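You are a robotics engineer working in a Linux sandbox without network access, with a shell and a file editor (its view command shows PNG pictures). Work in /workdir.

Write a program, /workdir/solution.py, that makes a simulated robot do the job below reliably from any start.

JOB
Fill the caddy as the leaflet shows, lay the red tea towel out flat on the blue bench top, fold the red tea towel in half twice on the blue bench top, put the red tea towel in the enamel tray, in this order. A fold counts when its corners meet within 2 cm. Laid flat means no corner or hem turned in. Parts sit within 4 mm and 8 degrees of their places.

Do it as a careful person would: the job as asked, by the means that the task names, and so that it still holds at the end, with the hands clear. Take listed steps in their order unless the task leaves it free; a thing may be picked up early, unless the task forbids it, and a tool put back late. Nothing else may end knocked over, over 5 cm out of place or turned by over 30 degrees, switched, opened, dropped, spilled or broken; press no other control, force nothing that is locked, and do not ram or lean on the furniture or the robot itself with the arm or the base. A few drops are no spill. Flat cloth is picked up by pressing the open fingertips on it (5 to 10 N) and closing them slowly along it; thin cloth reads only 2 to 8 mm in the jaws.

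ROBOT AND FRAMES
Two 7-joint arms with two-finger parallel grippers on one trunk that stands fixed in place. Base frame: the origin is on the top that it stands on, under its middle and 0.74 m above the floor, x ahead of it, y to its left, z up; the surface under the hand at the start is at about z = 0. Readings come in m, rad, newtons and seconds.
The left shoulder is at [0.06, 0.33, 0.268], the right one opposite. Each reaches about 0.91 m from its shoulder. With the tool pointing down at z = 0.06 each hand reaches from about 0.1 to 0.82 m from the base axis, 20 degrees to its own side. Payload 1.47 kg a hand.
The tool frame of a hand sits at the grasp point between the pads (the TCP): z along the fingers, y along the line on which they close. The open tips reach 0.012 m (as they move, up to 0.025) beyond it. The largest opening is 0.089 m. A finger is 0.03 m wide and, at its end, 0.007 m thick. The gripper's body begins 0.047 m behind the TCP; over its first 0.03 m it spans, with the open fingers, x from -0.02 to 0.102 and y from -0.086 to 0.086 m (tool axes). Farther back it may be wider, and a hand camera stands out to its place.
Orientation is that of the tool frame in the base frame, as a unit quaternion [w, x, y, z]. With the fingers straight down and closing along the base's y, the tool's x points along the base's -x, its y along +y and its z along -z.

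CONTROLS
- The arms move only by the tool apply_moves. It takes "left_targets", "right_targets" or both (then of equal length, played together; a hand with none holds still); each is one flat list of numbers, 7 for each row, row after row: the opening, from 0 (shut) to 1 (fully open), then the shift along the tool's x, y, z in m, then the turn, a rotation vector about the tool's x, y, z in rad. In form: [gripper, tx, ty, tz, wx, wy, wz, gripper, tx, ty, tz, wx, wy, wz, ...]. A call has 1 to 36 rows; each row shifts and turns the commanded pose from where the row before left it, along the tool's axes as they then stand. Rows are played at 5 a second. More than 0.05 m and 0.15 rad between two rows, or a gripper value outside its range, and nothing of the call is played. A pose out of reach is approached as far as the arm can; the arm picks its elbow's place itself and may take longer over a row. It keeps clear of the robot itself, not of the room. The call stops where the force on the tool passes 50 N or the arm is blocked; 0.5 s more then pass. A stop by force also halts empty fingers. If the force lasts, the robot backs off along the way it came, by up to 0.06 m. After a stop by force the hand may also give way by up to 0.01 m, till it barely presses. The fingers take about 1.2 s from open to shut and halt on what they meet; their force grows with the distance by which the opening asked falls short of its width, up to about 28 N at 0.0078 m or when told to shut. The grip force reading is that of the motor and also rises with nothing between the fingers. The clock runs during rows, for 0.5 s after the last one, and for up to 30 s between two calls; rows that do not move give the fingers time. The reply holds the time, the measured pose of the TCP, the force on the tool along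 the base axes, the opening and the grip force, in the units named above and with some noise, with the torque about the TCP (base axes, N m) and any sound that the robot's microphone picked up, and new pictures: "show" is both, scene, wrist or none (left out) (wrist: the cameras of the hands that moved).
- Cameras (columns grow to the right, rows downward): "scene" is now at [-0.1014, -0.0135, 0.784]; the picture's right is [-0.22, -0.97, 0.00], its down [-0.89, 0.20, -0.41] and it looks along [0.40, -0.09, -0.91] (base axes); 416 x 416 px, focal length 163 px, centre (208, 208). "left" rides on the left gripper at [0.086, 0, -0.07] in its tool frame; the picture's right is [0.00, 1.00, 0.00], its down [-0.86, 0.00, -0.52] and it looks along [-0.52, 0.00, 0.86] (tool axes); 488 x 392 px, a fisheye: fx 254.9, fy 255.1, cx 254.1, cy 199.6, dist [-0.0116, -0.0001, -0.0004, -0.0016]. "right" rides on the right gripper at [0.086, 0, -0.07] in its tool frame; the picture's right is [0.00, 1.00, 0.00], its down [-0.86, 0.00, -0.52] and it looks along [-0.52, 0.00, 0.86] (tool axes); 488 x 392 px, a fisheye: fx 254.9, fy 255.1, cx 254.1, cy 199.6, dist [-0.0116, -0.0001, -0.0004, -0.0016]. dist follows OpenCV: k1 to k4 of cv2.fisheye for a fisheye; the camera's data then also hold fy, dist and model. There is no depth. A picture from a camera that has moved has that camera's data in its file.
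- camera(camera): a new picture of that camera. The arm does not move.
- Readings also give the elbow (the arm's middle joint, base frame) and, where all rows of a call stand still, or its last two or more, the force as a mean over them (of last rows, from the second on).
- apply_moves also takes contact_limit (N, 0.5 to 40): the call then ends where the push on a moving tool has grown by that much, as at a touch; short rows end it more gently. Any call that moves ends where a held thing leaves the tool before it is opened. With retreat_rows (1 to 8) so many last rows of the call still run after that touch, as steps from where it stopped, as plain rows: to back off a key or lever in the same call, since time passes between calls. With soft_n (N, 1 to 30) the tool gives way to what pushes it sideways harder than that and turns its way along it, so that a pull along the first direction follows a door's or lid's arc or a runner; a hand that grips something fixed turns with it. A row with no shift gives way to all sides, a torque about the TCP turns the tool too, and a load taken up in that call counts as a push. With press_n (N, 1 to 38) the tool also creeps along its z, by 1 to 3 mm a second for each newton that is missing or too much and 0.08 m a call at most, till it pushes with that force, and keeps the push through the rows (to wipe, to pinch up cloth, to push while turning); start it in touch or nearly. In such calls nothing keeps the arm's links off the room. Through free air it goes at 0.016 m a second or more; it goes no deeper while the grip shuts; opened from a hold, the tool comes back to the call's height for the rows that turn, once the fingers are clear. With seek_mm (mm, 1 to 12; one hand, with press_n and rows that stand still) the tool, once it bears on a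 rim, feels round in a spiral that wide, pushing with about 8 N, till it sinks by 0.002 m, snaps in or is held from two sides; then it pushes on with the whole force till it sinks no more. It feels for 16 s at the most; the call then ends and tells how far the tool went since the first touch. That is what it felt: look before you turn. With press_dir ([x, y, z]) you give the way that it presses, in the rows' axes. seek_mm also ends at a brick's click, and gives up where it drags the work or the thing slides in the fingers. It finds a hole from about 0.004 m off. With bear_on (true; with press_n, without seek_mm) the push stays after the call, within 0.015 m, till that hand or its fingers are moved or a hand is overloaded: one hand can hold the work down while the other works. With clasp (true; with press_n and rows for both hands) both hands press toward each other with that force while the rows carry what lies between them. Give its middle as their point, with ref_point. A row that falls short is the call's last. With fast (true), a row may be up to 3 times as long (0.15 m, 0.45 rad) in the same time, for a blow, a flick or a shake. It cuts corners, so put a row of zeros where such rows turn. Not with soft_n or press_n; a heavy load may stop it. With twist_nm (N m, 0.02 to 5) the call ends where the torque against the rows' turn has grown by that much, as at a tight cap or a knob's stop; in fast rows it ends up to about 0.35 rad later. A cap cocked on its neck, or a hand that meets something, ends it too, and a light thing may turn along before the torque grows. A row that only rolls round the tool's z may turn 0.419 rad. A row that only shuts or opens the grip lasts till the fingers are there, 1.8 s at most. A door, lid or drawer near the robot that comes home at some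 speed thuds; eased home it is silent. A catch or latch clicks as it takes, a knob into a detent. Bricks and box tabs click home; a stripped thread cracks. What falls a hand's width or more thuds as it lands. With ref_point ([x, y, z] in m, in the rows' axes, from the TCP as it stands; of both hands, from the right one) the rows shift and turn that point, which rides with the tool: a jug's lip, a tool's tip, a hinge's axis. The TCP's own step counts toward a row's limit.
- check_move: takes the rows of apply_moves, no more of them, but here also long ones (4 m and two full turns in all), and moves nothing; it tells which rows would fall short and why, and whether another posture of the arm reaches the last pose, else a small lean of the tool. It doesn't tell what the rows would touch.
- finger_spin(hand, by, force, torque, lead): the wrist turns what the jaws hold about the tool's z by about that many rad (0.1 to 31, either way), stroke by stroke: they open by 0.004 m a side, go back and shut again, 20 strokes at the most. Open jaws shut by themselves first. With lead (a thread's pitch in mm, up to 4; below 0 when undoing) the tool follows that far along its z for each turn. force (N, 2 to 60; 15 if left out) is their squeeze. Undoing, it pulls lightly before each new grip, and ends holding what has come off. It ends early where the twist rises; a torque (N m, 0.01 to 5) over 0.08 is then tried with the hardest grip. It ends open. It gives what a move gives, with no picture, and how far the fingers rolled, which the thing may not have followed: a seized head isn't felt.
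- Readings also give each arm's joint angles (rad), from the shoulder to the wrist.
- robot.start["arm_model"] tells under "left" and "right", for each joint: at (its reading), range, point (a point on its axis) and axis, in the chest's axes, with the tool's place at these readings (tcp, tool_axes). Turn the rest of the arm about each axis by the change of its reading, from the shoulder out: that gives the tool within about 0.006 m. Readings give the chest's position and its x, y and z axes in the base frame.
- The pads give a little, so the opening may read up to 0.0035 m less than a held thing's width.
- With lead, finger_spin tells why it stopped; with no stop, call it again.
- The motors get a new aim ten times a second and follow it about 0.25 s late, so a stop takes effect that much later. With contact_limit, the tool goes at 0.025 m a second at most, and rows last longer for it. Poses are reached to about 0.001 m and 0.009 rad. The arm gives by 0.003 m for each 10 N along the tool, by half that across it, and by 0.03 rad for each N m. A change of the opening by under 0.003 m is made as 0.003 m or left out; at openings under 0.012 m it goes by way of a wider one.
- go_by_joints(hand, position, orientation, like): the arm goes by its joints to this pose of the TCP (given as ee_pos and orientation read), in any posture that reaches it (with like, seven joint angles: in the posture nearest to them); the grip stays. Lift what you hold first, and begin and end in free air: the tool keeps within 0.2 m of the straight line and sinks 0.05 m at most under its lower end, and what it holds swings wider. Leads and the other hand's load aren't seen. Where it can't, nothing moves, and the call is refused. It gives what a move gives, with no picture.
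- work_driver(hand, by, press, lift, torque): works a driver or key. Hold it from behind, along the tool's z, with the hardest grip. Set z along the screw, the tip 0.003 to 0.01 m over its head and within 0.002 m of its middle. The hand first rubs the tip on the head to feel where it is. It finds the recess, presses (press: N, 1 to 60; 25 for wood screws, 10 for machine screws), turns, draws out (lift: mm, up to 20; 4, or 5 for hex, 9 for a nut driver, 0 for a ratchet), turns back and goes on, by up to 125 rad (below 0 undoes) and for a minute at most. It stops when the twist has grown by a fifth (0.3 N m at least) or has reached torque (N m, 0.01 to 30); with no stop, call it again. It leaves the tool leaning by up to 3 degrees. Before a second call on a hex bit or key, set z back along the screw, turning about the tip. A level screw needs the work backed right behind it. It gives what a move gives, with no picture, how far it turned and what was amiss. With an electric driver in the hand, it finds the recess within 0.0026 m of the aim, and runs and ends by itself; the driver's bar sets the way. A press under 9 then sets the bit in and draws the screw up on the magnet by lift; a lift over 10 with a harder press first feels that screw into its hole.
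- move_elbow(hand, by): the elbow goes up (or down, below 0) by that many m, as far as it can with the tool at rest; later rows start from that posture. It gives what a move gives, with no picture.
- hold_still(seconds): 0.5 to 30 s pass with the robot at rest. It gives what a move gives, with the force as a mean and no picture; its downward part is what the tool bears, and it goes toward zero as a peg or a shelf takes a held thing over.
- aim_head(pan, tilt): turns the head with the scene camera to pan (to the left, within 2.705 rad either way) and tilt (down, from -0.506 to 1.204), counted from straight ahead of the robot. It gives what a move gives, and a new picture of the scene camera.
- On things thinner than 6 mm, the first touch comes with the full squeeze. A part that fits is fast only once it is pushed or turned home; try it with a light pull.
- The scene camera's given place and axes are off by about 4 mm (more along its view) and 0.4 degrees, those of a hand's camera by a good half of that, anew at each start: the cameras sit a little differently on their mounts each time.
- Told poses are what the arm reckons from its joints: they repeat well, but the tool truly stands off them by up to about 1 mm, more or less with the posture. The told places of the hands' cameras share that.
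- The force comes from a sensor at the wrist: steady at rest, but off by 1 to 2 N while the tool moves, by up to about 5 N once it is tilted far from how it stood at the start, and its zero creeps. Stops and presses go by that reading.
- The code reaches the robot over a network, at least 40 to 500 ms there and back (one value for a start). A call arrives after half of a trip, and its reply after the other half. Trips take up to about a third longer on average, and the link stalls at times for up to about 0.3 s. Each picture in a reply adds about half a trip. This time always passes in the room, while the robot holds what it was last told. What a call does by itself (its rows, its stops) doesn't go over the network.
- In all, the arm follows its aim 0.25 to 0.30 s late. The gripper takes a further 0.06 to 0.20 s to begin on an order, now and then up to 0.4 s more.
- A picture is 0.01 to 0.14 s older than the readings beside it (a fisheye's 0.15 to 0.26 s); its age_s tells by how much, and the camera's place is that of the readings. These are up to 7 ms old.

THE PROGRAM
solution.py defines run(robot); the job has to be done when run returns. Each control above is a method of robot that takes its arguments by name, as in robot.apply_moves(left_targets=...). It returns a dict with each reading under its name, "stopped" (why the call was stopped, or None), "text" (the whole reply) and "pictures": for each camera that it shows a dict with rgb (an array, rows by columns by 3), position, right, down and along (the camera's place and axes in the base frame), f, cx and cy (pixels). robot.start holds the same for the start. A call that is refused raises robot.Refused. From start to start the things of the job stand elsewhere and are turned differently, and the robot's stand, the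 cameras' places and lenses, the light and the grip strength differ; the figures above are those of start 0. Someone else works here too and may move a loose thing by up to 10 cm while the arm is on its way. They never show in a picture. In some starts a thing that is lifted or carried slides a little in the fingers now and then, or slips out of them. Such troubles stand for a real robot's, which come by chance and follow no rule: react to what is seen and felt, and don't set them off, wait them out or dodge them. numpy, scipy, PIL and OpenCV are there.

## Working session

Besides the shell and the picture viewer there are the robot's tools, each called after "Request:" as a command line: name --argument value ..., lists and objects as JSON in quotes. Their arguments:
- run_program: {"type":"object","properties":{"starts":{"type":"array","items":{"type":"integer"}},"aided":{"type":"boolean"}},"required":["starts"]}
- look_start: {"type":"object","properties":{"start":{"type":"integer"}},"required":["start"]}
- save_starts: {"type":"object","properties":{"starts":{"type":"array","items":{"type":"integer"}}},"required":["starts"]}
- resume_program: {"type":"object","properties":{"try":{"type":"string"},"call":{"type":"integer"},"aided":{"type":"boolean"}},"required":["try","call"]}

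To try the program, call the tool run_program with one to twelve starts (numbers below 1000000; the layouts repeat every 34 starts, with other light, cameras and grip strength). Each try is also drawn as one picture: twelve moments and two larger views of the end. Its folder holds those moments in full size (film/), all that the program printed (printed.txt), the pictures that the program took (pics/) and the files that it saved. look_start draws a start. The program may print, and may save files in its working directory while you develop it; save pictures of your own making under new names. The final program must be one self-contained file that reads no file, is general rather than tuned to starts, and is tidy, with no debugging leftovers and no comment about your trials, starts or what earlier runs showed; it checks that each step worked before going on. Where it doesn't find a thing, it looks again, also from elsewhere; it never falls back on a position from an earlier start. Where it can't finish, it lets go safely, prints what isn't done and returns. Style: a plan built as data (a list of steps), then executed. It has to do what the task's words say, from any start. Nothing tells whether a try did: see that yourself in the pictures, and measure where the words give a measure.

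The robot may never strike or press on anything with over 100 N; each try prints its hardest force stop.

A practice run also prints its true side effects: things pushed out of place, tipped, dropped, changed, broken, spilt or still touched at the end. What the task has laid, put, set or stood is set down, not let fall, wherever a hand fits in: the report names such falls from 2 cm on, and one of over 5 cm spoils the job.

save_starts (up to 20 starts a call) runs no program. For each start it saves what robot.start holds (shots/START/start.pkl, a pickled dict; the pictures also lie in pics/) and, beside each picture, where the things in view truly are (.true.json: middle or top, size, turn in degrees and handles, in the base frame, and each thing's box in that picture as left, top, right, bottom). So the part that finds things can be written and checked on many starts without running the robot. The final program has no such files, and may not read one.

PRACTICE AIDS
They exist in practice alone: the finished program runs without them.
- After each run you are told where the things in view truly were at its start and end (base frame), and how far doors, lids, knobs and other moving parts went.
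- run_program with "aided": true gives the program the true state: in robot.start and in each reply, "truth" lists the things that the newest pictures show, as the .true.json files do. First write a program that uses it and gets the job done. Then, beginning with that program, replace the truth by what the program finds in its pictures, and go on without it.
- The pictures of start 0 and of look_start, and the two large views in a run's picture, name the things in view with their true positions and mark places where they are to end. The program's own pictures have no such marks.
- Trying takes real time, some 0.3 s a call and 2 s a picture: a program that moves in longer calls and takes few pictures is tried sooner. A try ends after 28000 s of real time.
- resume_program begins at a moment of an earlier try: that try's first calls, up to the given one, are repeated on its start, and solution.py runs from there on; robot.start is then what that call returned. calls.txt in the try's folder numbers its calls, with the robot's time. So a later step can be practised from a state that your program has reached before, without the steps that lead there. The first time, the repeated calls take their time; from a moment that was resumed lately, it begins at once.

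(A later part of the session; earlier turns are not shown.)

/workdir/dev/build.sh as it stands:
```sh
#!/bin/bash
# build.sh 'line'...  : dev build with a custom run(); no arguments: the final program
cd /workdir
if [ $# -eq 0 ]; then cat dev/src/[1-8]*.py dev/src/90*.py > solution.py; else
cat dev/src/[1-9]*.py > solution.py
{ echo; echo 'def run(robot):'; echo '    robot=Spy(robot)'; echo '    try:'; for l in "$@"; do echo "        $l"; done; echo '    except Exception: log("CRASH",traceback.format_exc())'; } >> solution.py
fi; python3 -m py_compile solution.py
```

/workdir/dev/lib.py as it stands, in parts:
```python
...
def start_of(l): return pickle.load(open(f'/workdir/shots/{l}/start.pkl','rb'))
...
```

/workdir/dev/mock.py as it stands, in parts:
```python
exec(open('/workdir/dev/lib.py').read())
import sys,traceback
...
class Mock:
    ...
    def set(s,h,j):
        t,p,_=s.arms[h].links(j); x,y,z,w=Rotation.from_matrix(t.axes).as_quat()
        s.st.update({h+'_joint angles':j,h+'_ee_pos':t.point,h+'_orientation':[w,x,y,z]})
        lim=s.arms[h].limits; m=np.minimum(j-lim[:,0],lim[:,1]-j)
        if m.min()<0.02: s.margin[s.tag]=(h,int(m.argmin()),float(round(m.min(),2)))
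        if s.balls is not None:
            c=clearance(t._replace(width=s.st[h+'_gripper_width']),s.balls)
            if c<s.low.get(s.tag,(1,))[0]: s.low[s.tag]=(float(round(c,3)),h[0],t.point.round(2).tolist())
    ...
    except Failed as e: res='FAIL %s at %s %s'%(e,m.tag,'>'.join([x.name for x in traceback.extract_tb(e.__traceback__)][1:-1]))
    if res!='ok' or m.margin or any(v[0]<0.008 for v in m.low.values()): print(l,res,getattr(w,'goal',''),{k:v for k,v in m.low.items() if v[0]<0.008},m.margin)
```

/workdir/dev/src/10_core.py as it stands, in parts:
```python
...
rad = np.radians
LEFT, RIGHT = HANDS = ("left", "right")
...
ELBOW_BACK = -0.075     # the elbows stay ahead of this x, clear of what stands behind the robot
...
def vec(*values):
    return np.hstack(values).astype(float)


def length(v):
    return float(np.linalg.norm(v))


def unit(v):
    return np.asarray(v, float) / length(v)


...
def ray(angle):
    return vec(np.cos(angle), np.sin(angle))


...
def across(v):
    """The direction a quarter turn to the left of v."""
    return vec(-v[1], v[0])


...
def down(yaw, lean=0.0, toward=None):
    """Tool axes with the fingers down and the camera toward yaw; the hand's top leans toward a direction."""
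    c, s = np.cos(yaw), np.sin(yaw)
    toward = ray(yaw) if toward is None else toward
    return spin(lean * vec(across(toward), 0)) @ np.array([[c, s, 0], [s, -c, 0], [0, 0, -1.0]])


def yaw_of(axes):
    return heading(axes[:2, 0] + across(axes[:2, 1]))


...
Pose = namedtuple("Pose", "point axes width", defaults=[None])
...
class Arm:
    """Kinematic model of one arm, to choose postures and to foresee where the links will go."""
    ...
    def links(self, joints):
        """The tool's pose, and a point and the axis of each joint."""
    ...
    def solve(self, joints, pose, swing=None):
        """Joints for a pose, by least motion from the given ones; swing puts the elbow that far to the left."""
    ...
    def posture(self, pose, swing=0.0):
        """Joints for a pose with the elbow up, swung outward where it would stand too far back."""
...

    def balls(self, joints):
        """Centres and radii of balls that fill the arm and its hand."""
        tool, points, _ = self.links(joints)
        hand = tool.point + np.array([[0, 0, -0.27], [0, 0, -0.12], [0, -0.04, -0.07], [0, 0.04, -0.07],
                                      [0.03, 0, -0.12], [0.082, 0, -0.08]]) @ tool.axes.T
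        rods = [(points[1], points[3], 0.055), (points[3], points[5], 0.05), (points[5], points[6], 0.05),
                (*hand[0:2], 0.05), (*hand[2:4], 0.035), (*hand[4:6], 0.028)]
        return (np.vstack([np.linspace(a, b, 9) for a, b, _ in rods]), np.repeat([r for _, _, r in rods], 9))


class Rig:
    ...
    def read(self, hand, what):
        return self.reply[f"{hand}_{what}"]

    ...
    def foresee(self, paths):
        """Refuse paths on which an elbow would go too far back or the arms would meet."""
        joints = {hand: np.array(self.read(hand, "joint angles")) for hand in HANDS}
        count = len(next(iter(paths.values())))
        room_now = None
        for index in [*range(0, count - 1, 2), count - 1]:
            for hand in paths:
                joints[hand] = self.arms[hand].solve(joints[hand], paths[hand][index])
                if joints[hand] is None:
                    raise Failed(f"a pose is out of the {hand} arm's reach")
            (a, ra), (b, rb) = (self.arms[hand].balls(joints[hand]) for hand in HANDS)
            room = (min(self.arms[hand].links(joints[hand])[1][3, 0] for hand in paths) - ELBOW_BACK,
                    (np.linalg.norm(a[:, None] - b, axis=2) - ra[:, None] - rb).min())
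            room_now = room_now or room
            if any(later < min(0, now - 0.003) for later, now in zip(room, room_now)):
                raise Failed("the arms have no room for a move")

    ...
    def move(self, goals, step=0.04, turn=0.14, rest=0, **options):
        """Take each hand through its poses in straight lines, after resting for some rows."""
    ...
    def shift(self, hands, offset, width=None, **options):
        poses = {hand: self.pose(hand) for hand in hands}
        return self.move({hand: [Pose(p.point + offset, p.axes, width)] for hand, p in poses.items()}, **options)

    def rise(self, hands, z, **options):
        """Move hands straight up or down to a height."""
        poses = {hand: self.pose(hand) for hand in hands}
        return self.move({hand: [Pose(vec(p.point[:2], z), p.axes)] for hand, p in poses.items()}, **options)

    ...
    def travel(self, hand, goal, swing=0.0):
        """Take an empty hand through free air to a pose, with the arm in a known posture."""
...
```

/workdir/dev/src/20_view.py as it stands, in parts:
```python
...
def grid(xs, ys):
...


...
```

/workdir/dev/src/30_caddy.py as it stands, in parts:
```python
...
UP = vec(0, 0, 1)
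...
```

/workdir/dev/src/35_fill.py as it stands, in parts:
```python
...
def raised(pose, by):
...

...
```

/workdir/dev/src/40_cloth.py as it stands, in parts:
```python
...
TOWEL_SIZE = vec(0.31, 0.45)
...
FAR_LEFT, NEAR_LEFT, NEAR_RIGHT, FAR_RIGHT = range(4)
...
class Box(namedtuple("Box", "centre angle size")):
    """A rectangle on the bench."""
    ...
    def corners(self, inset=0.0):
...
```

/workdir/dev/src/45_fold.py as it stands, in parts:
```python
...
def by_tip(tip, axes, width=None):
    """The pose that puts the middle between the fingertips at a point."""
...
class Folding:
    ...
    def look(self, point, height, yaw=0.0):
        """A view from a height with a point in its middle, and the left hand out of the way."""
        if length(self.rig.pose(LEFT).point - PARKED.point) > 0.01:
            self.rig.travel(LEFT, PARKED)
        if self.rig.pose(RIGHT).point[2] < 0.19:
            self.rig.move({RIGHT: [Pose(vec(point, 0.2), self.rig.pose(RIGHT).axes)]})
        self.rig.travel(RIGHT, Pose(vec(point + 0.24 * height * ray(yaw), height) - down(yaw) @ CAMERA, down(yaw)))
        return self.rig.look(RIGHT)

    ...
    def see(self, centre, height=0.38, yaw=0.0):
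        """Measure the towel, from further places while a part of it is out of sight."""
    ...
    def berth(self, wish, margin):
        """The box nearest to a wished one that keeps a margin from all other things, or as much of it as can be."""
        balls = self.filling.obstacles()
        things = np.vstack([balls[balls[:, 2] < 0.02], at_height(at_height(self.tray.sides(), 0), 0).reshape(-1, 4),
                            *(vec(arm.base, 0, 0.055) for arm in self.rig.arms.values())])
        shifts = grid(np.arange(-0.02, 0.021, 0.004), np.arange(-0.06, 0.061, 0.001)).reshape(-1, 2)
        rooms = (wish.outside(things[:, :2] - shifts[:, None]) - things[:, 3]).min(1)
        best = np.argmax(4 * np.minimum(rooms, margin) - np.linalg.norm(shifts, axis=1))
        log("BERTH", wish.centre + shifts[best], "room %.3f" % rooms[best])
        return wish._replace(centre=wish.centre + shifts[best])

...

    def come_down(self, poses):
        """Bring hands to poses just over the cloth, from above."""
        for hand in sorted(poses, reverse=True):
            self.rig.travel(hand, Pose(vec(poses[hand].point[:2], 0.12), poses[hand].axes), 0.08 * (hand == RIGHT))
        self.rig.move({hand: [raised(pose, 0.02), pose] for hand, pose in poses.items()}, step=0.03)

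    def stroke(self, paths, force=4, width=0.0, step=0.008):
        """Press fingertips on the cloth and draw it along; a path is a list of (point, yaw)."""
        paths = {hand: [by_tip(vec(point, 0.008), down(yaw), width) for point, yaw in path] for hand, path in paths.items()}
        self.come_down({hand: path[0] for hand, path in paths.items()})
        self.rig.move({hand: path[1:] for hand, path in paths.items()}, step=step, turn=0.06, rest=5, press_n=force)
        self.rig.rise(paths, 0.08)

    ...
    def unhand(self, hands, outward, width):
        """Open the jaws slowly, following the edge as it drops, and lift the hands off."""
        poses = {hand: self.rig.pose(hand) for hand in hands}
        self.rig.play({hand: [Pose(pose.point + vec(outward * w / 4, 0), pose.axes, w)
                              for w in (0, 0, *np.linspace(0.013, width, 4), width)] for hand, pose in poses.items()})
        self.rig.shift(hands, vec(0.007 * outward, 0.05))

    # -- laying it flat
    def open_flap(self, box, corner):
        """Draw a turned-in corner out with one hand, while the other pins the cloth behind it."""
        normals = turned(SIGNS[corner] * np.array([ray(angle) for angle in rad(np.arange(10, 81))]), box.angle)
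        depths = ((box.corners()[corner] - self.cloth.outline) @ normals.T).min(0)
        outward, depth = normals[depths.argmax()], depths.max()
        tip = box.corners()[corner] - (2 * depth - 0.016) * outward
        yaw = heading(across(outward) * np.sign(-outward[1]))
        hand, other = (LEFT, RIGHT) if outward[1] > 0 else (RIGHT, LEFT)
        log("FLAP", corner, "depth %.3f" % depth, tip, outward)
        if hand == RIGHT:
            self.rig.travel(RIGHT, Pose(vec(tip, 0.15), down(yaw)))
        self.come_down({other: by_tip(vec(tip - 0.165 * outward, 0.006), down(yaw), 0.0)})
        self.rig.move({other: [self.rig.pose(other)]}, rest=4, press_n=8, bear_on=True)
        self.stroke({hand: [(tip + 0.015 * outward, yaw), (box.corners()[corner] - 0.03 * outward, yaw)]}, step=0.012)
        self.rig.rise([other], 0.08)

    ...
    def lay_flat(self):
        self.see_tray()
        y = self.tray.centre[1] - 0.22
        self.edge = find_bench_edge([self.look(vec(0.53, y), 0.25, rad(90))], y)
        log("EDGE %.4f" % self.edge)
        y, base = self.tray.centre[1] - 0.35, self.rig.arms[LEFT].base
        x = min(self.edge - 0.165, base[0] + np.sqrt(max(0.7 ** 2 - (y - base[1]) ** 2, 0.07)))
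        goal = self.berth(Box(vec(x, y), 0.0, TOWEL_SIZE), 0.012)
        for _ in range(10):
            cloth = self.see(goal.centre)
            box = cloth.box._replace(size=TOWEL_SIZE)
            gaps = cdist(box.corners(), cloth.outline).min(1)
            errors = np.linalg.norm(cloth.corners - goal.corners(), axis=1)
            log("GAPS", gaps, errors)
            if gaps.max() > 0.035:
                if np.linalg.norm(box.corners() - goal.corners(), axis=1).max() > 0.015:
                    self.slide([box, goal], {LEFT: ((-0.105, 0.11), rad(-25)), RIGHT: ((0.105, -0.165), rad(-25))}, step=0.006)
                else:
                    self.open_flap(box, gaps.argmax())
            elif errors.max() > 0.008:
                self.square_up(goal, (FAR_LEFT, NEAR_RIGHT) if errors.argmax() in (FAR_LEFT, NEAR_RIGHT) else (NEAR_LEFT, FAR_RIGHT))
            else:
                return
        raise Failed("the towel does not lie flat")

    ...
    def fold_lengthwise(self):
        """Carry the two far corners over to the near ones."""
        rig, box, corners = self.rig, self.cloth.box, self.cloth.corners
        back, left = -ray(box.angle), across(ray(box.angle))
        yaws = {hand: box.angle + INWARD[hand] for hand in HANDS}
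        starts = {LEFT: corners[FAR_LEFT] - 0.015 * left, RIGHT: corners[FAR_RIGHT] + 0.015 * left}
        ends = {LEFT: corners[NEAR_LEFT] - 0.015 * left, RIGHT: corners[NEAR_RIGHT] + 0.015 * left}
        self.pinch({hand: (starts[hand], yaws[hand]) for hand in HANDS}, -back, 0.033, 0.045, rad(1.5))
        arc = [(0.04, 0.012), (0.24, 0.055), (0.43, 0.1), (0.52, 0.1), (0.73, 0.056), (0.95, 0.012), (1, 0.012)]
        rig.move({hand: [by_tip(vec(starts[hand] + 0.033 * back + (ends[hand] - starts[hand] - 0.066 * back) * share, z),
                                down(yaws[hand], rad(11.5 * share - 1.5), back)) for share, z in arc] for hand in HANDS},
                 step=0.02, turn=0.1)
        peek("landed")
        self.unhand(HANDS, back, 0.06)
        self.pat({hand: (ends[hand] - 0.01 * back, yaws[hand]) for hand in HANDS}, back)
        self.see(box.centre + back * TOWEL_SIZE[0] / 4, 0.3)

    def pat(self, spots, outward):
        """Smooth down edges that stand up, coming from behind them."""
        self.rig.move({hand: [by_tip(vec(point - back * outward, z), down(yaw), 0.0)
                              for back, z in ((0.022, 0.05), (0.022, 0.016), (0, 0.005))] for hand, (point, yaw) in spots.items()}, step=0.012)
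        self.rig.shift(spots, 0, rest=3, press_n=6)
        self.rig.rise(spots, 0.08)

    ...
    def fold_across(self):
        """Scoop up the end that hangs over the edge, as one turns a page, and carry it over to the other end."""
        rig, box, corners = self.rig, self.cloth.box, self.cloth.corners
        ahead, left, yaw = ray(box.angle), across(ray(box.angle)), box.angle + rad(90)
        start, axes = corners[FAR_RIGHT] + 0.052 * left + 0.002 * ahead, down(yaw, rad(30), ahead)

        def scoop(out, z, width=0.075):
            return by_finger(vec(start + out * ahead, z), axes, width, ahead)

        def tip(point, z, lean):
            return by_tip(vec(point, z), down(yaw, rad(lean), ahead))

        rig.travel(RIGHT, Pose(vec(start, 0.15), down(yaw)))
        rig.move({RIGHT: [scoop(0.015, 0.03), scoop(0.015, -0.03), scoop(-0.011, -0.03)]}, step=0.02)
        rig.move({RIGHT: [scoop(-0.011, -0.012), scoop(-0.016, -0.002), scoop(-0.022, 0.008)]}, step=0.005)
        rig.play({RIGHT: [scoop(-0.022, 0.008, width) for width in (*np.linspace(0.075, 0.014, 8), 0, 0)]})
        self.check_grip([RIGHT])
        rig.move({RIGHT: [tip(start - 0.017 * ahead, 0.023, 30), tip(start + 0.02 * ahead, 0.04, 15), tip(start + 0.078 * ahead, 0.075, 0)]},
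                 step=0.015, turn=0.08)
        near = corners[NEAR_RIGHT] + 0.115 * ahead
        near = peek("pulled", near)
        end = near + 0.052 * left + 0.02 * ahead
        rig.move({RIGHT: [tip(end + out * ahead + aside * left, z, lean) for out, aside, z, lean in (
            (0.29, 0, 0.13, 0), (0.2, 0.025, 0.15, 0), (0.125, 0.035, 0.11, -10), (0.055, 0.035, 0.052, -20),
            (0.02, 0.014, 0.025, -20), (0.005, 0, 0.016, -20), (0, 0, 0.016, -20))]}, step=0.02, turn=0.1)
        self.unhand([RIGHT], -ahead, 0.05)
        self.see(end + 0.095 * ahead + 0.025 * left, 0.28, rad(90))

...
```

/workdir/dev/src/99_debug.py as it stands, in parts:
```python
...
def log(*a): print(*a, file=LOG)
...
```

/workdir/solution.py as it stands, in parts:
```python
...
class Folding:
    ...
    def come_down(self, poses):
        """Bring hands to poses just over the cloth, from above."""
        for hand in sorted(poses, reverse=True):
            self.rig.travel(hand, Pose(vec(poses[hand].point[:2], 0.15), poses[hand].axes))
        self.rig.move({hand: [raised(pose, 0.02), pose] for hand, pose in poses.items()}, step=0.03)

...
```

```bash
cd /workdir; sed 's/raise Failed("the arms have no room for a move")/raise Failed("no room %s %s %s" % (np.round(room,3), [self.arms[h].links(joints[h])[1][3].round(2) for h in HANDS], paths[RIGHT][index].point))/' dev/src/10_core.py > /tmp/core_dbg.py; sed "s#^exec(open('/workdir/dev/lib.py').read())#exec(open('/workdir/dev/lib.py').read().replace('open(f).read()','open(f if \"10_\" not in f else \"/tmp/core_dbg.py\").read()'))#" dev/mock.py > /tmp/mock_dbg.py; python3 /tmp/mock_dbg.py 29 1 6 33; grep "right at" runs/047_start29/log.txt | sed -n 3,12p | cut -c1-130
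```

```text
29 FAIL no room [-0.007  0.2  ] [array([0.11, 0.22, 0.54]), array([-0.08, -0.4 ,  0.52])] [ 0.2816 -0.515   0.0708] at 5 fold_lengthwise>move>play [ 0.3546 -0.305 ] {} {}
1 FAIL no room [-0.063  0.2  ] [array([0.09, 0.27, 0.56]), array([-0.14, -0.37,  0.49])] [ 0.2766 -0.456   0.0876] at 5 fold_lengthwise>unhand>shift>move>play [ 0.425 -0.246] {'5': (0.002, 'l', [0.28, -0.04, 0.04])} {}
6 FAIL no room [-0.084  0.2  ] [array([0.08, 0.3 , 0.56]), array([-0.16, -0.39,  0.46])] [ 0.2766 -0.415   0.0876] at 5 fold_lengthwise>unhand>shift>move>play [ 0.425 -0.205] {} {}
33 FAIL no room [-0.003  0.425] [array([-0.05,  0.32,  0.54]), array([-0.08, -0.21,  0.5 ])] [ 0.2767 -0.3912  0.1143] at 1 lay_flat>see>look>move>play [ 0.375 -0.248] {} {'1': ('right', 3, 0.02)}
  right at [0.4937, -0.515, 0.0261] F [0.1, 0.3, 6.6] w 0.0022 27.9 t 81.1 elb [ 0.2  -0.39  0.52]
  right at [0.4821, -0.5139, 0.0331] F [0.1, 0.2, 0.0] w 0.0022 27.5 t 82.5 elb [ 0.19 -0.39  0.53]
  right at [0.2409, -0.5185, 0.0378] F [0.2, 0.6, -0.4] w 0.0022 27.8 t 87.0 elb [ 0.01 -0.32  0.56]
  right at [0.2259, -0.5182, 0.0379] F [-0.1, 0.1, -0.4] w 0.0603 0.1 t 89.0 elb [-0.   -0.31  0.56]
  right at [0.2209, -0.5193, 0.0869] F [-0.2, 0.2, -0.3] w 0.0603 0.1 t 90.7 elb [-0.05 -0.24  0.53]
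  right at [0.2446, -0.5177, 0.0748] F [-0.1, 0.0, 0.1] w 0.0 18.8 t 92.4 elb [ 0.   -0.28  0.56]
  right at [0.2438, -0.5189, 0.0423] F [-0.1, 0.3, 0.0] w 0.0 18.1 t 93.4 elb [ 0.03 -0.31  0.56]
  right at [0.2229, -0.5181, 0.0304] F [-0.1, 0.2, -0.1] w 0.0 18.3 t 94.6 elb [ 0.03 -0.31  0.56]
  right at [0.2239, -0.5191, 0.0269] F [-1.5, 1.6, 8.2] w 0.0 18.4 t 96.0 elb [ 0.04 -0.32  0.56]
  right at [0.2224, -0.5176, 0.0632] F [0.0, -0.1, -0.5] w 0.0 18.7 t 97.0 elb [-0.   -0.28  0.55]
```

```bash
cd /workdir; cat > /tmp/a.py <<'E'
import re,numpy as np
for f in ['runs/047_start29/log.txt','runs/049_start29/log.txt','runs/054_start29/log.txt']:
    out=[]
    for l in open(f):
        m=re.search(r'right at \[(.*?)\].*elb \[(.*?)\]',l)
        if m:
            p=np.array(eval(m[1])); e=np.array(list(map(float,m[2].split()))); d=p[:2]-(0.06,-.33); d/=np.linalg.norm(d)
            out.append('%.2f,%.2f:%.2f'%(p[0],p[1],(e[:2]-(0.06,-.33))@(-d[1],d[0])))
    print(' '.join(out))
out=[]
for l in open('runs/060_start3/log.txt'):
    m=re.search(r'(apply|go_by) r \[(.*?)\].*elb \[(.*?)\]',l)
    if m:
        p=np.array(eval(m[2])); e=np.array(list(map(float,m[3].split()))); d=p[:2]-(0.06,-.33); d/=np.linalg.norm(d)
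        out.append('%s%.2f,%.2f:%.2f'%(m[1][0],p[0],p[1],(e[:2]-(0.06,-.33))@(-d[1],d[0])))
print(' '.join(out[:32]))
E
python3 /tmp/a.py
```

```text
0.51,-0.51:-0.00 0.51,-0.51:0.00 0.49,-0.52:-0.00 0.48,-0.51:-0.00 0.24,-0.52:-0.03 0.23,-0.52:-0.03 0.22,-0.52:-0.03 0.24,-0.52:-0.01 0.24,-0.52:-0.01 0.22,-0.52:-0.01 0.22,-0.52:-0.01 0.22,-0.52:-0.01
0.22,-0.52:-0.02 0.28,-0.45:-0.01 0.29,-0.46:-0.00 0.54,-0.18:-0.04 0.54,-0.18:-0.03
0.58,-0.20:-0.01 0.58,-0.20:-0.01 0.58,-0.20:-0.02 0.57,-0.20:-0.02 0.61,-0.20:-0.01 0.61,-0.20:-0.01 0.69,-0.20:-0.01 0.50,-0.18:0.00 0.42,-0.17:0.00 0.35,-0.18:0.03 0.29,-0.21:-0.04 0.28,-0.21:-0.03 0.27,-0.21:-0.21 0.40,-0.21:-0.23
a0.07,-0.73:-0.01 g0.33,-0.72:0.00 g0.42,-0.63:0.00 g0.33,-0.56:-0.01 g0.15,-0.44:0.03 a0.15,-0.44:0.03 a0.15,-0.44:0.03 a0.15,-0.44:0.03 a0.15,-0.44:0.04 a0.48,-0.59:-0.03 a0.48,-0.59:-0.03 a0.48,-0.59:-0.04 a0.48,-0.59:-0.04 a0.48,-0.59:-0.03 g0.31,-0.79:0.00 a0.30,-0.79:0.00 a0.31,-0.79:0.00 a0.31,-0.79:0.00 a0.31,-0.79:0.00 a0.48,-0.65:-0.01 a0.48,-0.65:-0.01 a0.48,-0.65:-0.01 a0.47,-0.65:-0.01 a0.47,-0.65:-0.01 g0.22,-0.67:-0.01 a0.22,-0.67:0.00 a0.22,-0.67:-0.00 a0.22,-0.67:-0.00 a0.22,-0.67:-0.00 a0.47,-0.71:-0.01 a0.47,-0.71:-0.01 a0.47,-0.71:-0.01
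```

```bash
cd /workdir; cat > /tmp/a.py <<'E'
exec(open('dev/lib.py').read())
A=Arm(start_of(29),RIGHT)
def sw(j):
    t,p,_=A.links(j); return (p[3,:2]-A.base)@across(unit(t.point[:2]-A.base))
for y,x1 in ((-.515,.233),(-.415,.30)):
  for s0 in (0,.04,.08):
    j=A.posture(Pose(vec(x1+.26,y,.12),down(rad(90))),s0); out=[]
    for share,z in [(0,0),(0.04, 0.012), (0.24, 0.055), (0.43, 0.1), (0.52, 0.1), (0.73, 0.056), (0.95, 0.012), (1, 0.012),(1.06,.06)]:
        j=A.solve(j,by_tip(vec(x1+.244*(1-share),y,z),down(rad(90),rad(11.5*min(share,1)-1.5),vec(-1,0)))); out.append('%.2f(%.2f)'%(sw(j),A.links(j)[1][3,0]))
    print(y,s0,*out, j.round(2))
E
python3 /tmp/a.py
```

```text
-0.515 0 0.00(0.19) 0.00(0.18) -0.00(0.11) -0.00(0.04) -0.01(0.02) -0.01(0.01) -0.03(0.01) -0.03(-0.00) -0.03(-0.06) [-0.78 -0.7  -0.27  3.1  -0.05  0.62 -2.54]
-0.515 0.04 0.07(0.22) 0.07(0.20) 0.01(0.12) -0.08(0.00) -0.10(-0.03) -0.11(-0.06) -0.11(-0.06) -0.12(-0.07) -0.14(-0.15) [-0.34 -0.9  -0.92  3.06 -0.78  0.8  -2.05]
-0.515 0.08 0.11(0.23) 0.11(0.22) 0.04(0.13) -0.11(-0.01) -0.13(-0.04) -0.14(-0.07) -0.13(-0.08) -0.14(-0.10) -0.16(-0.17) [-0.28 -0.96 -1.    3.05 -0.86  0.85 -2.  ]
-0.415 0 0.00(0.22) 0.00(0.21) 0.00(0.14) -0.00(0.07) -0.00(0.04) -0.00(0.02) -0.01(0.01) -0.01(-0.00) -0.01(-0.10) [-0.35 -0.78 -0.1   3.17  0.    0.6  -2.  ]
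-0.415 0.04 0.06(0.23) 0.05(0.22) 0.02(0.15) -0.04(0.06) -0.05(0.03) -0.06(0.00) -0.06(-0.00) -0.06(-0.02) -0.09(-0.13) [-0.04 -0.86 -0.63  3.14 -0.61  0.68 -1.62]
-0.415 0.08 0.10(0.24) 0.10(0.23) 0.05(0.15) -0.08(0.05) -0.10(0.02) -0.11(-0.01) -0.10(-0.02) -0.10(-0.04) -0.14(-0.15) [ 0.13 -0.96 -0.86  3.11 -0.87  0.8  -1.46]
```

```bash
cd /workdir; python3 - <<'E'
p='dev/src/45_fold.py'; s=open(p).read()
s=s.replace(''', poses[hand].axes), 0.08 * (hand == RIGHT))''',''', poses[hand].axes))''')
s=s.replace("self.rig.move({RIGHT: [Pose(vec(point, 0.2), self.rig.pose(RIGHT).axes)]})","self.rig.move({RIGHT: [Pose(vec(point, z), self.rig.pose(RIGHT).axes) for z in (0.09, 0.2)]})")
s=s.replace("self.rig.rise(paths, 0.08)","self.rig.rise(paths, 0.06)").replace("self.rig.rise(spots, 0.08)","self.rig.rise(spots, 0.06)")
s=s.replace('''        self.rig.shift(hands, vec(0.007 * outward, 0.05))
''','''        self.rig.move({hand: [raised(pose, 0.012), Pose(pose.point + 0.04 * UP, down(yaw_of(pose.axes)))]
                       for hand, pose in ((hand, self.rig.pose(hand)) for hand in hands)})
''')
open(p,'w').write(s)
E
python3 dev/mock.py | cut -c1-200
```

```text
0 FAIL the arms have no room for a move at 5 fold_lengthwise>see>look>move>play [ 0.3546 -0.305 ] {'5': (0.0, 'r', [0.21, -0.51, 0.04])} {}
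1 ok [ 0.425 -0.246] {'5': (0.001, 'l', [0.3, -0.04, 0.05]), '8': (0.002, 'l', [0.35, -0.05, 0.05])} {}
2 FAIL the arms have no room for a move at 5 fold_lengthwise>see>look>move>play [ 0.3546 -0.298 ] {'5': (-0.001, 'r', [0.21, -0.51, 0.04])} {'5': ('right', 3, 0.0)}
3 FAIL the arms have no room for a move at 5 fold_lengthwise>see>look>move>play [ 0.3545 -0.305 ] {'5': (0.006, 'r', [0.48, -0.51, 0.03])} {'5': ('right', 3, 0.02)}
4 FAIL the arms have no room for a move at 5 fold_lengthwise>see>look>move>play [ 0.3545 -0.305 ] {} {'5': ('right', 3, 0.02)}
5 ok [ 0.425 -0.255] {'8': (0.002, 'l', [0.35, -0.05, 0.05])} {}
6 ok [ 0.425 -0.205] {'8': (0.002, 'l', [0.35, -0.0, 0.05])} {'5': ('right', 3, -0.03)}
7 FAIL the arms have no room for a move at 5 fold_lengthwise>see>look>move>play [ 0.3547 -0.304 ] {} {'5': ('right', 3, 0.02)}
8 ok [ 0.425 -0.254] {'8': (0.002, 'l', [0.35, -0.05, 0.05])} {}
9 FAIL the arms have no room for a move at 5 fold_lengthwise>see>look>move>play [ 0.3552 -0.305 ] {'5': (0.004, 'r', [0.21, -0.51, 0.04])} {'5': ('right', 3, 0.02)}
10 FAIL the arms have no room for a move at 5 fold_lengthwise>see>look>move>play [ 0.3545 -0.305 ] {} {'5': ('right', 3, 0.02)}
11 ok [ 0.425 -0.255] {'8': (0.002, 'l', [0.35, -0.05, 0.05])} {}
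12 FAIL the arms have no room for a move at 5 fold_lengthwise>see>look>move>play [ 0.3546 -0.305 ] {'5': (0.001, 'r', [0.49, -0.51, 0.03])} {'5': ('right', 3, 0.02)}
13 FAIL the arms have no room for a move at 5 fold_lengthwise>see>look>move>play [ 0.3547 -0.303 ] {'5': (0.003, 'r', [0.48, -0.51, 0.03])} {'5': ('right', 3, 0.02)}
14 FAIL the arms have no room for a move at 5 fold_lengthwise>see>look>move>play [ 0.3547 -0.305 ] {'5': (-0.005, 'r', [0.21, -0.51, 0.04])} {'5': ('right', 3, 0.02)}
15 FAIL the arms have no room for a move at 5 fold_lengthwise>see>look>move>play [ 0.3544 -0.305 ] {} {'5': ('right', 3, 0.02)}
16 ok [ 0.425 -0.205] {'8': (0.002, 'l', [0.35, -0.0, 0.05])} {'5': ('right', 3, -0.03)}
17 FAIL the arms have no room for a move at 5 fold_lengthwise>see>look>move>play [ 0.3548 -0.305 ] {} {'5': ('right', 3, 0.02)}
18 FAIL the arms have no room for a move at 5 fold_lengthwise>see>look>move>play [ 0.3544 -0.305 ] {} {'5': ('right', 3, 0.02)}
19 FAIL the arms have no room for a move at 5 fold_lengthwise>see>look>move>play [ 0.3668 -0.305 ] {'5': (0.003, 'r', [0.23, -0.51, 0.04])} {}
20 FAIL the arms have no room for a move at 5 fold_lengthwise>see>look>move>play [ 0.3546 -0.305 ] {} {'5': ('right', 3, 0.02)}
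21 FAIL the arms have no room for a move at 5 fold_lengthwise>see>look>move>play [ 0.3548 -0.305 ] {} {'5': ('right', 3, 0.02)}
22 FAIL the arms have no room for a move at 5 fold_lengthwise>see>look>move>play [ 0.3548 -0.305 ] {} {'5': ('right', 3, 0.02)}
23 FAIL the arms have no room for a move at 5 fold_lengthwise>see>look>move>play [ 0.375 -0.255] {} {'5': ('right', 3, -0.0)}
24 FAIL the arms have no room for a move at 5 fold_lengthwise>see>look>move>play [ 0.3544 -0.305 ] {'5': (0.002, 'r', [0.21, -0.51, 0.04])} {'5': ('right', 3, 0.02)}
25 FAIL the arms have no room for a move at 5 fold_lengthwise>see>look>move>play [ 0.3546 -0.299 ] {'5': (0.003, 'r', [0.47, -0.51, 0.04])} {'5': ('right', 3, 0.01)}
26 FAIL the arms have no room for a move at 5 fold_lengthwise>see>look>move>play [ 0.3546 -0.305 ] {'5': (0.0, 'r', [0.21, -0.51, 0.04])} {'5': ('right', 3, 0.02)}
27 FAIL the arms have no room for a move at 5 fold_lengthwise>see>look>move>play [ 0.3546 -0.302 ] {'5': (-0.002, 'r', [0.47, -0.51, 0.04])} {'5': ('right', 3, 0.01)}
28 FAIL the arms have no room for a move at 5 fold_lengthwise>see>look>move>play [ 0.3666 -0.301 ] {'5': (-0.01, 'r', [0.23, -0.51, 0.04])} {}
29 FAIL the arms have no room for a move at 5 fold_lengthwise>see>look>move>play [ 0.3546 -0.305 ] {} {'5': ('right', 3, 0.02)}
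30 FAIL the arms have no room for a move at 5 fold_lengthwise>see>look>move>play [ 0.3544 -0.301 ] {'5': (-0.009, 'r', [0.21, -0.51, 0.04])} {'5': ('right', 3, 0.01)}
31 ok [ 0.425 -0.205] {'8': (0.002, 'l', [0.35, -0.0, 0.05])} {'5': ('right', 3, -0.03)}
32 FAIL the arms have no room for a move at 5 fold_lengthwise>see>look>move>play [ 0.3547 -0.303 ] {'5': (-0.002, 'r', [0.47, -0.51, 0.04])} {'5': ('right', 3, 0.02)}
33 FAIL the arms have no room for a move at 5 fold_lengthwise>see>look>move>play [ 0.375 -0.248] {'5': (0.003, 'l', [0.25, -0.04, 0.05])} {'5': ('right', 3, 0.01)}
```

```bash
cd /workdir; python3 - <<'E'
p='dev/src/45_fold.py'; s=open(p).read()
s=s.replace('''        y, base = self.tray.centre[1] - 0.35, self.rig.arms[LEFT].base
        x = min(self.edge - 0.165, base[0] + np.sqrt(max(0.7 ** 2 - (y - base[1]) ** 2, 0.07)))
        goal = self.berth(Box(vec(x, y), 0.0, TOWEL_SIZE), 0.012)
''','''        goal = self.berth(Box(vec(self.edge - 0.178, self.tray.centre[1] - 0.35), 0.0, TOWEL_SIZE), 0.012)
''')
s=s.replace("shifts = grid(np.arange(-0.02, 0.021, 0.004), np","shifts = grid(np.arange(-0.02, 0.001, 0.004), np")
s=s.replace('''        paths = {hand: [by_tip(vec(point, 0.008), down(yaw), width) for point, yaw in path] for hand, path in paths.items()}
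''','''        paths = {hand: [by_tip(vec(point, 0.008), down(yaw, *self.reaching(hand, *path[0])), width) for point, yaw in path]
                 for hand, path in paths.items()}
''')
s=s.replace('''    def come_down(self, poses):''','''    def reaching(self, hand, point, yaw):
        """How much and which way a hand leans, over its fingers' flat side, to reach a far point."""
        home, side = self.rig.arms[hand].base - point, across(ray(yaw))
        return np.clip((length(home) - 0.68) / 0.15, 0, 0.35), side * np.sign(side @ home)

    def come_down(self, poses):''')
s=s.replace("self.see(box.centre + back * TOWEL_SIZE[0] / 4, 0.3)","self.see(box.centre)")
s=s.replace('''        arc = [(0.04''','''        leans = {hand: np.clip((length(ends[hand] - rig.arms[hand].base) - 0.19) / 0.27, 0, rad(10)) for hand in HANDS}
        arc = [(0.04''')
s=s.replace("rad(11.5 * share - 1.5), back)","leans[hand] * share, back)")
open(p,'w').write(s)
E
python3 dev/mock.py | cut -c1-200
```

```text
0 ok [ 0.412 -0.305] {'8': (0.002, 'l', [0.35, -0.1, 0.05])} {'7': ('right', 3, -0.01)}
1 ok [ 0.412 -0.246] {'5': (0.001, 'l', [0.29, -0.04, 0.05]), '8': (0.002, 'l', [0.35, -0.05, 0.05])} {'5': ('right', 3, 0.01)}
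2 ok [ 0.412 -0.298] {'5': (0.003, 'l', [0.29, -0.09, 0.05]), '8': (0.002, 'l', [0.35, -0.1, 0.05])} {'7': ('right', 3, -0.0)}
3 ok [ 0.412 -0.305] {'8': (0.002, 'l', [0.35, -0.1, 0.05])} {'7': ('right', 3, -0.01)}
4 ok [ 0.412 -0.305] {'8': (0.002, 'l', [0.35, -0.1, 0.05])} {'7': ('right', 3, -0.01)}
5 ok [ 0.412 -0.255] {'8': (0.002, 'l', [0.35, -0.05, 0.05])} {}
6 ok [ 0.412 -0.205] {'8': (0.002, 'l', [0.35, -0.0, 0.05])} {'5': ('right', 3, 0.0)}
7 FAIL the arms have no room for a move at 7 fold_across>unhand>play [ 0.362 -0.304] {} {'7': ('right', 3, -0.18)}
8 ok [ 0.412 -0.254] {'8': (0.002, 'l', [0.35, -0.05, 0.05])} {'5': ('right', 3, 0.02)}
9 ok [ 0.412 -0.305] {'8': (0.002, 'l', [0.35, -0.1, 0.05])} {'7': ('right', 3, -0.01)}
10 ok [ 0.412 -0.305] {'8': (0.002, 'l', [0.35, -0.1, 0.05])} {'7': ('right', 3, -0.01)}
11 ok [ 0.412 -0.255] {'8': (0.002, 'l', [0.35, -0.05, 0.05])} {}
12 ok [ 0.412 -0.305] {'8': (0.002, 'l', [0.35, -0.1, 0.05])} {'7': ('right', 3, -0.01)}
13 ok [ 0.412 -0.303] {'5': (0.007, 'l', [0.29, -0.09, 0.05]), '8': (0.002, 'l', [0.35, -0.1, 0.05])} {'7': ('right', 3, -0.01)}
14 ok [ 0.412 -0.305] {'8': (0.002, 'l', [0.35, -0.1, 0.05])} {'7': ('right', 3, -0.01)}
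15 ok [ 0.412 -0.305] {'8': (0.002, 'l', [0.35, -0.1, 0.05])} {'7': ('right', 3, -0.01)}
16 ok [ 0.412 -0.205] {'8': (0.002, 'l', [0.35, -0.0, 0.05])} {'5': ('right', 3, 0.0)}
17 ok [ 0.412 -0.305] {'8': (0.002, 'l', [0.35, -0.1, 0.05])} {'7': ('right', 3, -0.01)}
18 ok [ 0.412 -0.305] {'8': (0.002, 'l', [0.35, -0.1, 0.05])} {'7': ('right', 3, -0.01)}
19 ok [ 0.412 -0.305] {'8': (0.002, 'l', [0.35, -0.1, 0.05])} {'7': ('right', 3, -0.01)}
20 ok [ 0.412 -0.305] {'8': (0.002, 'l', [0.35, -0.1, 0.05])} {'7': ('right', 3, -0.0)}
21 ok [ 0.412 -0.305] {'8': (0.002, 'l', [0.35, -0.1, 0.05])} {'7': ('right', 3, -0.01)}
22 ok [ 0.412 -0.305] {'8': (0.002, 'l', [0.35, -0.1, 0.05])} {'7': ('right', 3, -0.01)}
23 FAIL the arms have no room for a move at 1 lay_flat>open_flap>stroke>rise>move>play [ 0.362 -0.255] {} {'1': ('right', 3, 0.0)}
24 ok [ 0.412 -0.305] {'8': (0.002, 'l', [0.35, -0.1, 0.05])} {'7': ('right', 3, -0.0)}
25 ok [ 0.412 -0.299] {'5': (0.004, 'l', [0.29, -0.09, 0.05]), '8': (0.002, 'l', [0.35, -0.1, 0.05])} {'7': ('right', 3, -0.01)}
26 ok [ 0.412 -0.305] {'8': (0.002, 'l', [0.35, -0.1, 0.05])} {'7': ('right', 3, -0.01)}
27 ok [ 0.412 -0.302] {'5': (0.006, 'l', [0.29, -0.09, 0.05]), '8': (0.002, 'l', [0.35, -0.1, 0.05])} {'7': ('right', 3, -0.01)}
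28 ok [ 0.412 -0.301] {'5': (0.005, 'l', [0.29, -0.09, 0.05]), '8': (0.002, 'l', [0.35, -0.1, 0.05])} {'7': ('right', 3, -0.01)}
29 ok [ 0.412 -0.305] {'8': (0.002, 'l', [0.35, -0.1, 0.05])} {'7': ('right', 3, -0.01)}
30 ok [ 0.412 -0.3  ] {'5': (0.005, 'l', [0.29, -0.09, 0.05]), '8': (0.002, 'l', [0.35, -0.1, 0.05])} {'7': ('right', 3, -0.0)}
31 ok [ 0.412 -0.205] {'8': (0.002, 'l', [0.35, -0.0, 0.05])} {'5': ('right', 3, 0.0)}
32 ok [ 0.412 -0.303] {'5': (0.007, 'l', [0.29, -0.09, 0.05]), '8': (0.002, 'l', [0.35, -0.1, 0.05])} {'7': ('right', 3, -0.01)}
33 FAIL the arms have no room for a move at 1 lay_flat>open_flap>stroke>rise>move>play [ 0.362 -0.248] {} {'1': ('right', 3, -0.01)}
```

```bash
cd /workdir; python3 - <<'E'
p='dev/src/10_core.py'; s=open(p).read()
s=s.replace('''    def balls(self, joints):''','''    def best_swing(self, path):
        """The elbow's swing at a path's start that keeps it from going too far back on the way."""
        def least_x(swing):
            joints, least = self.posture(path[0], swing), ELBOW_BACK + 0.03
            for pose in path[1:]:
                joints = None if joints is None else self.solve(joints, pose)
                least = -1 if joints is None else min(least, self.links(joints)[1][3, 0])
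            return least
        return max((0.0, 0.04, -0.04, 0.08, -0.08), key=least_x)

    def balls(self, joints):''')
open(p,'w').write(s)
p='dev/src/45_fold.py'; s=open(p).read()
a=s.index('    def come_down'); b=s.index('    def stroke')
s=s[:a]+'''    def come_down(self, paths):
        """Bring hands from above to the starts of their paths, with the arms posed to follow these."""
        for hand in sorted(paths, reverse=True):
            first, last = paths[hand][0], paths[hand][-1]
            way = [Pose(vec(first.point[:2], 0.12), first.axes), *paths[hand], raised(last, 0.03)]
            self.rig.travel(hand, way[0], self.rig.arms[hand].best_swing(way))
        self.rig.move({hand: [raised(path[0], 0.02), path[0]] for hand, path in paths.items()}, step=0.03)

'''+s[b:]
s=s.replace("self.come_down({hand: path[0] for hand, path in paths.items()})","self.come_down(paths)")
s=s.replace("self.come_down({other: by_tip(vec(tip - 0.165 * outward, 0.006), down(yaw), 0.0)})","self.come_down({other: [by_tip(vec(tip - 0.165 * outward, 0.006), down(yaw), 0.0)]})")
s=s.replace('''        rig.move({RIGHT: [tip(start - 0.017 * ahead, 0.023, 30), tip(start + 0.02 * ahead, 0.04, 15), tip(start + 0.078 * ahead, 0.075, 0)]},
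                 step=0.015, turn=0.08)
        near = corners[NEAR_RIGHT] + 0.115 * ahead
''','''        pull = (0.705 - start[0]) * ahead
        rig.move({RIGHT: [tip(start - 0.017 * ahead, 0.023, 30), tip(start + 0.02 * ahead, 0.04, 15), tip(start + pull, 0.075, 0)]},
                 step=0.015, turn=0.08)
        near = corners[NEAR_RIGHT] + pull + 0.037 * ahead
''')
open(p,'w').write(s)
E
sed -i 's/if v\[0\]<0.008/if v[0]<0.001/; s/any(v\[0\]<0.008/any(v[0]<0.001/; s/m.min()<0.02/m.min()<0.0/' dev/mock.py; python3 dev/mock.py | cut -c1-200
```

```text
0 ok [ 0.412 -0.305] {} {'7': ('right', 3, -0.02)}
2 ok [ 0.412 -0.298] {} {'7': ('right', 3, -0.02)}
3 ok [ 0.412 -0.305] {} {'7': ('right', 3, -0.02)}
4 ok [ 0.412 -0.305] {} {'7': ('right', 3, -0.02)}
6 ok [ 0.412 -0.205] {} {'5': ('right', 3, -0.0)}
7 ok [ 0.362 -0.304] {} {'7': ('right', 3, -0.02)}
9 ok [ 0.412 -0.305] {} {'7': ('right', 3, -0.02)}
10 ok [ 0.412 -0.305] {} {'7': ('right', 3, -0.02)}
12 ok [ 0.412 -0.305] {} {'7': ('right', 3, -0.02)}
13 ok [ 0.412 -0.303] {} {'7': ('right', 3, -0.02)}
14 ok [ 0.412 -0.305] {} {'7': ('right', 3, -0.02)}
15 ok [ 0.412 -0.305] {} {'7': ('right', 3, -0.02)}
16 ok [ 0.412 -0.205] {} {'5': ('right', 3, -0.0)}
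17 ok [ 0.412 -0.305] {} {'7': ('right', 3, -0.02)}
18 ok [ 0.412 -0.305] {} {'7': ('right', 3, -0.02)}
19 ok [ 0.412 -0.305] {} {'7': ('right', 3, -0.02)}
20 ok [ 0.412 -0.305] {} {'7': ('right', 3, -0.02)}
21 ok [ 0.412 -0.305] {} {'7': ('right', 3, -0.02)}
22 ok [ 0.412 -0.305] {} {'7': ('right', 3, -0.02)}
23 ok [ 0.362 -0.255] {} {'1': ('right', 3, -0.0), '5': ('right', 3, -0.01)}
24 ok [ 0.412 -0.305] {} {'7': ('right', 3, -0.02)}
25 ok [ 0.412 -0.299] {} {'7': ('right', 3, -0.02)}
26 ok [ 0.412 -0.305] {} {'7': ('right', 3, -0.02)}
27 ok [ 0.412 -0.302] {} {'7': ('right', 3, -0.02)}
28 ok [ 0.412 -0.301] {} {'7': ('right', 3, -0.02)}
29 ok [ 0.412 -0.305] {} {'7': ('right', 3, -0.02)}
30 ok [ 0.412 -0.3  ] {} {'7': ('right', 3, -0.02)}
31 ok [ 0.412 -0.205] {} {'5': ('right', 3, -0.0)}
32 ok [ 0.412 -0.303] {} {'7': ('right', 3, -0.02)}
33 FAIL the arms have no room for a move at 5 fold_lengthwise>unhand>move>play [ 0.362 -0.248] {} {'1': ('right', 3, -0.0), '5': ('right', 3, -0.01)}
```

```bash
cd /workdir; sed -i 's/pull = (0.705 - start\[0\])/pull = (0.718 - start[0])/; s/rig.arms\[hand\].base) - 0.19) \/ 0.27/rig.arms[hand].base) - 0.205) \/ 0.27/' dev/src/45_fold.py; python3 dev/mock.py | cut -c1-200; dev/build.sh 'rig=Rig(robot)' 'dev_towel(rig, dev_fill(rig))'
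```

```text
23 ok [ 0.362 -0.255] {} {'1': ('right', 3, -0.0), '5': ('right', 3, -0.01)}
33 FAIL the arms have no room for a move at 5 fold_lengthwise>unhand>move>play [ 0.362 -0.248] {} {'1': ('right', 3, -0.0)}
```

Request:
run_program --starts '[29,2,6,7]' --aided true

```text
start 29: the program ran to its end; ended at 377 s after 214 calls; force stops 0; side effects: none; picture: runs/064_start29/film.png
truly, at the start (base frame, m): sauce caddy middle [0.47, -0.767, 0.017], turned 97.0 degrees; tomato sauce bottle middle [0.312, -0.599, 0.065], turned 175.0 degrees; mustard bottle middle [0.34, -0.731, 0.065], turned 67.0 degrees; relish bottle middle [0.268, -0.766, 0.065], turned -162.0 degrees; salt pot middle [0.19, -0.567, 0.035], turned 131.0 degrees; pepper pot middle [0.412, -0.597, 0.035], turned -53.0 degrees; herb pot middle [0.237, -0.688, 0.035], turned -180.0 degrees; red tea towel middle [0.381, -0.293, 0.003], its own corners [[0.452, -0.25, 0.002], [0.188, -0.098, 0.004], [0.37, -0.319, 0.002], [0.569, -0.489, 0.004]], 72% lying open; blue bench top top [0.24, -0.3, 0.0], turned 90.0 degrees; towel tray top [0.395, 0.045, 0.004], turned 90.0 degrees; enamel tray middle [0.395, 0.045, 0.015], turned 90.0 degrees; leaflet middle [0.049, -0.667, 0.133], turned 92.0 degrees
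truly, at the end (base frame, m): sauce caddy middle [0.474, -0.765, 0.017], turned 96.0 degrees; pepper pot middle [0.504, -0.763, 0.043], turned -46.0 degrees; herb pot middle [0.5, -0.7, 0.043], turned -174.0 degrees; red tea towel middle [0.419, -0.308, 0.001], its own corners [[0.58, -0.074, 0.001], [0.265, -0.076, 0.001], [0.266, -0.533, 0.003], [0.577, -0.531, 0.001]], 100% lying open; blue bench top top [0.24, -0.3, 0.0], turned 90.0 degrees; towel tray top [0.395, 0.045, 0.004], turned 90.0 degrees; enamel tray middle [0.395, 0.045, 0.015], turned 90.0 degrees

start 2: the program ran to its end; ended at 193 s after 107 calls; force stops 0; side effects: none; picture: runs/064_start2/film.png
truly, at the start (base frame, m): sauce caddy middle [0.481, -0.634, 0.017], turned 99.0 degrees; tomato sauce bottle middle [0.223, -0.537, 0.065], turned 164.0 degrees; mustard bottle middle [0.32, -0.835, 0.065], turned 127.0 degrees; relish bottle middle [0.25, -0.711, 0.065], turned 68.0 degrees; salt pot middle [0.521, -0.788, 0.035], turned -81.0 degrees; pepper pot middle [0.414, -0.846, 0.035], turned 29.0 degrees; herb pot middle [0.307, -0.634, 0.035], turned -90.0 degrees; red tea towel middle [0.318, -0.291, 0.003], its own corners [[0.39, -0.25, 0.002], [0.133, -0.088, 0.004], [0.307, -0.316, 0.002], [0.498, -0.494, 0.004]], 72% lying open; blue bench top top [0.24, -0.3, 0.0], turned 90.0 degrees; towel tray top [0.395, 0.045, 0.004], turned 90.0 degrees; leaflet middle [0.069, -0.622, 0.133], turned 87.0 degrees; enamel tray middle [0.395, 0.045, 0.015], turned 90.0 degrees
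truly, at the end (base frame, m): sauce caddy middle [0.48, -0.635, 0.017], turned 100.0 degrees; tomato sauce bottle middle [0.46, -0.702, 0.073], turned 159.0 degrees; mustard bottle middle [0.451, -0.639, 0.073], turned 121.0 degrees; relish bottle middle [0.44, -0.579, 0.073], turned 62.0 degrees; salt pot middle [0.524, -0.692, 0.043], turned -86.0 degrees; pepper pot middle [0.512, -0.63, 0.043], turned 23.0 degrees; herb pot middle [0.503, -0.568, 0.043], turned -95.0 degrees; red tea towel middle [0.318, -0.291, 0.003], its own corners [[0.39, -0.25, 0.002], [0.133, -0.088, 0.004], [0.307, -0.316, 0.002], [0.498, -0.494, 0.004]], 72% lying open; blue bench top top [0.24, -0.3, 0.0], turned 90.0 degrees; towel tray top [0.395, 0.045, 0.004], turned 90.0 degrees; enamel tray middle [0.395, 0.045, 0.015], turned 90.0 degrees

start 6: the program ran to its end; ended at 362 s after 231 calls; force stops 0; side effects: none; picture: runs/064_start6/film.png
truly, at the start (base frame, m): sauce caddy middle [0.489, -0.563, 0.017], turned 93.0 degrees; tomato sauce bottle middle [0.322, -0.533, 0.065], turned 14.0 degrees; mustard bottle middle [0.385, -0.569, 0.065], turned 88.0 degrees; relish bottle middle [0.344, -0.417, 0.065], turned -19.0 degrees; salt pot middle [0.267, -0.712, 0.035], turned -92.0 degrees; pepper pot middle [0.355, -0.724, 0.035], turned 61.0 degrees; herb pot middle [0.385, -0.648, 0.035], turned 36.0 degrees; red tea towel middle [0.398, -0.201, 0.003], its own corners [[0.471, -0.161, 0.002], [0.216, 0.004, 0.004], [0.387, -0.227, 0.002], [0.575, -0.407, 0.003]], 72% lying open; blue bench top top [0.24, -0.2, 0.0], turned 90.0 degrees; towel tray top [0.395, 0.145, 0.004], turned 90.0 degrees; leaflet middle [0.113, -0.644, 0.133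], turned 85.0 degrees; enamel tray middle [0.395, 0.145, 0.015], turned 90.0 degrees
truly, at the end (base frame, m): sauce caddy middle [0.488, -0.563, 0.017], turned 93.0 degrees; tomato sauce bottle middle [0.459, -0.626, 0.073], turned 12.0 degrees; mustard bottle middle [0.456, -0.565, 0.073], turned 75.0 degrees; relish bottle middle [0.453, -0.502, 0.073], turned -32.0 degrees; salt pot middle [0.523, -0.626, 0.043], turned -89.0 degrees; pepper pot middle [0.521, -0.562, 0.043], turned 64.0 degrees; herb pot middle [0.515, -0.499, 0.043], turned 173.0 degrees; red tea towel middle [0.424, -0.211, 0.001], its own corners [[0.579, 0.027, 0.001], [0.266, 0.014, 0.001], [0.27, -0.436, 0.005], [0.581, -0.431, 0.001]], 100% lying open; blue bench top top [0.24, -0.2, 0.0], turned 90.0 degrees; towel tray top [0.395, 0.145, 0.004], turned 90.0 degrees; enamel tray middle [0.395, 0.145, 0.015], turned 90.0 degrees

start 7: the program ran to its end; ended at 237 s after 137 calls; force stops 0; side effects: none; picture: runs/064_start7/film.png
truly, at the start (base frame, m): sauce caddy middle [0.444, -0.643, 0.017], turned 94.0 degrees; tomato sauce bottle middle [0.12, -0.469, 0.065], turned 68.0 degrees; mustard bottle middle [0.255, -0.62, 0.065], turned 156.0 degrees; relish bottle middle [0.319, -0.547, 0.065], turned -94.0 degrees; salt pot middle [0.245, -0.727, 0.035], turned -84.0 degrees; pepper pot middle [0.351, -0.806, 0.035], turned -82.0 degrees; herb pot middle [0.281, -0.791, 0.035], turned -73.0 degrees; red tea towel middle [0.333, -0.303, 0.003], its own corners [[0.404, -0.261, 0.002], [0.143, -0.106, 0.004], [0.321, -0.329, 0.002], [0.518, -0.502, 0.004]], 72% lying open; blue bench top top [0.19, -0.3, 0.0], turned 90.0 degrees; towel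 tray top [0.345, 0.045, 0.004], turned 90.0 degrees; leaflet middle [0.001, -0.74, 0.133], turned 83.0 degrees; enamel tray middle [0.345, 0.045, 0.015], turned 90.0 degrees
truly, at the end (base frame, m): sauce caddy middle [0.445, -0.641, 0.017], turned 91.0 degrees; tomato sauce bottle middle [0.415, -0.706, 0.073], turned -1.0 degrees; mustard bottle middle [0.416, -0.642, 0.073], turned 155.0 degrees; relish bottle middle [0.413, -0.58, 0.073], turned -93.0 degrees; salt pot middle [0.478, -0.702, 0.043], turned -79.0 degrees; pepper pot middle [0.475, -0.639, 0.043], turned -78.0 degrees; herb pot middle [0.477, -0.576, 0.043], turned -57.0 degrees; red tea towel middle [0.333, -0.303, 0.003], its own corners [[0.404, -0.261, 0.002], [0.143, -0.106, 0.004], [0.321, -0.329, 0.002], [0.518, -0.502, 0.004]], 72% lying open; blue bench top top [0.19, -0.3, 0.0], turned 90.0 degrees; towel tray top [0.345, 0.045, 0.004], turned 90.0 degrees; enamel tray middle [0.345, 0.045, 0.015], turned 90.0 degrees
```

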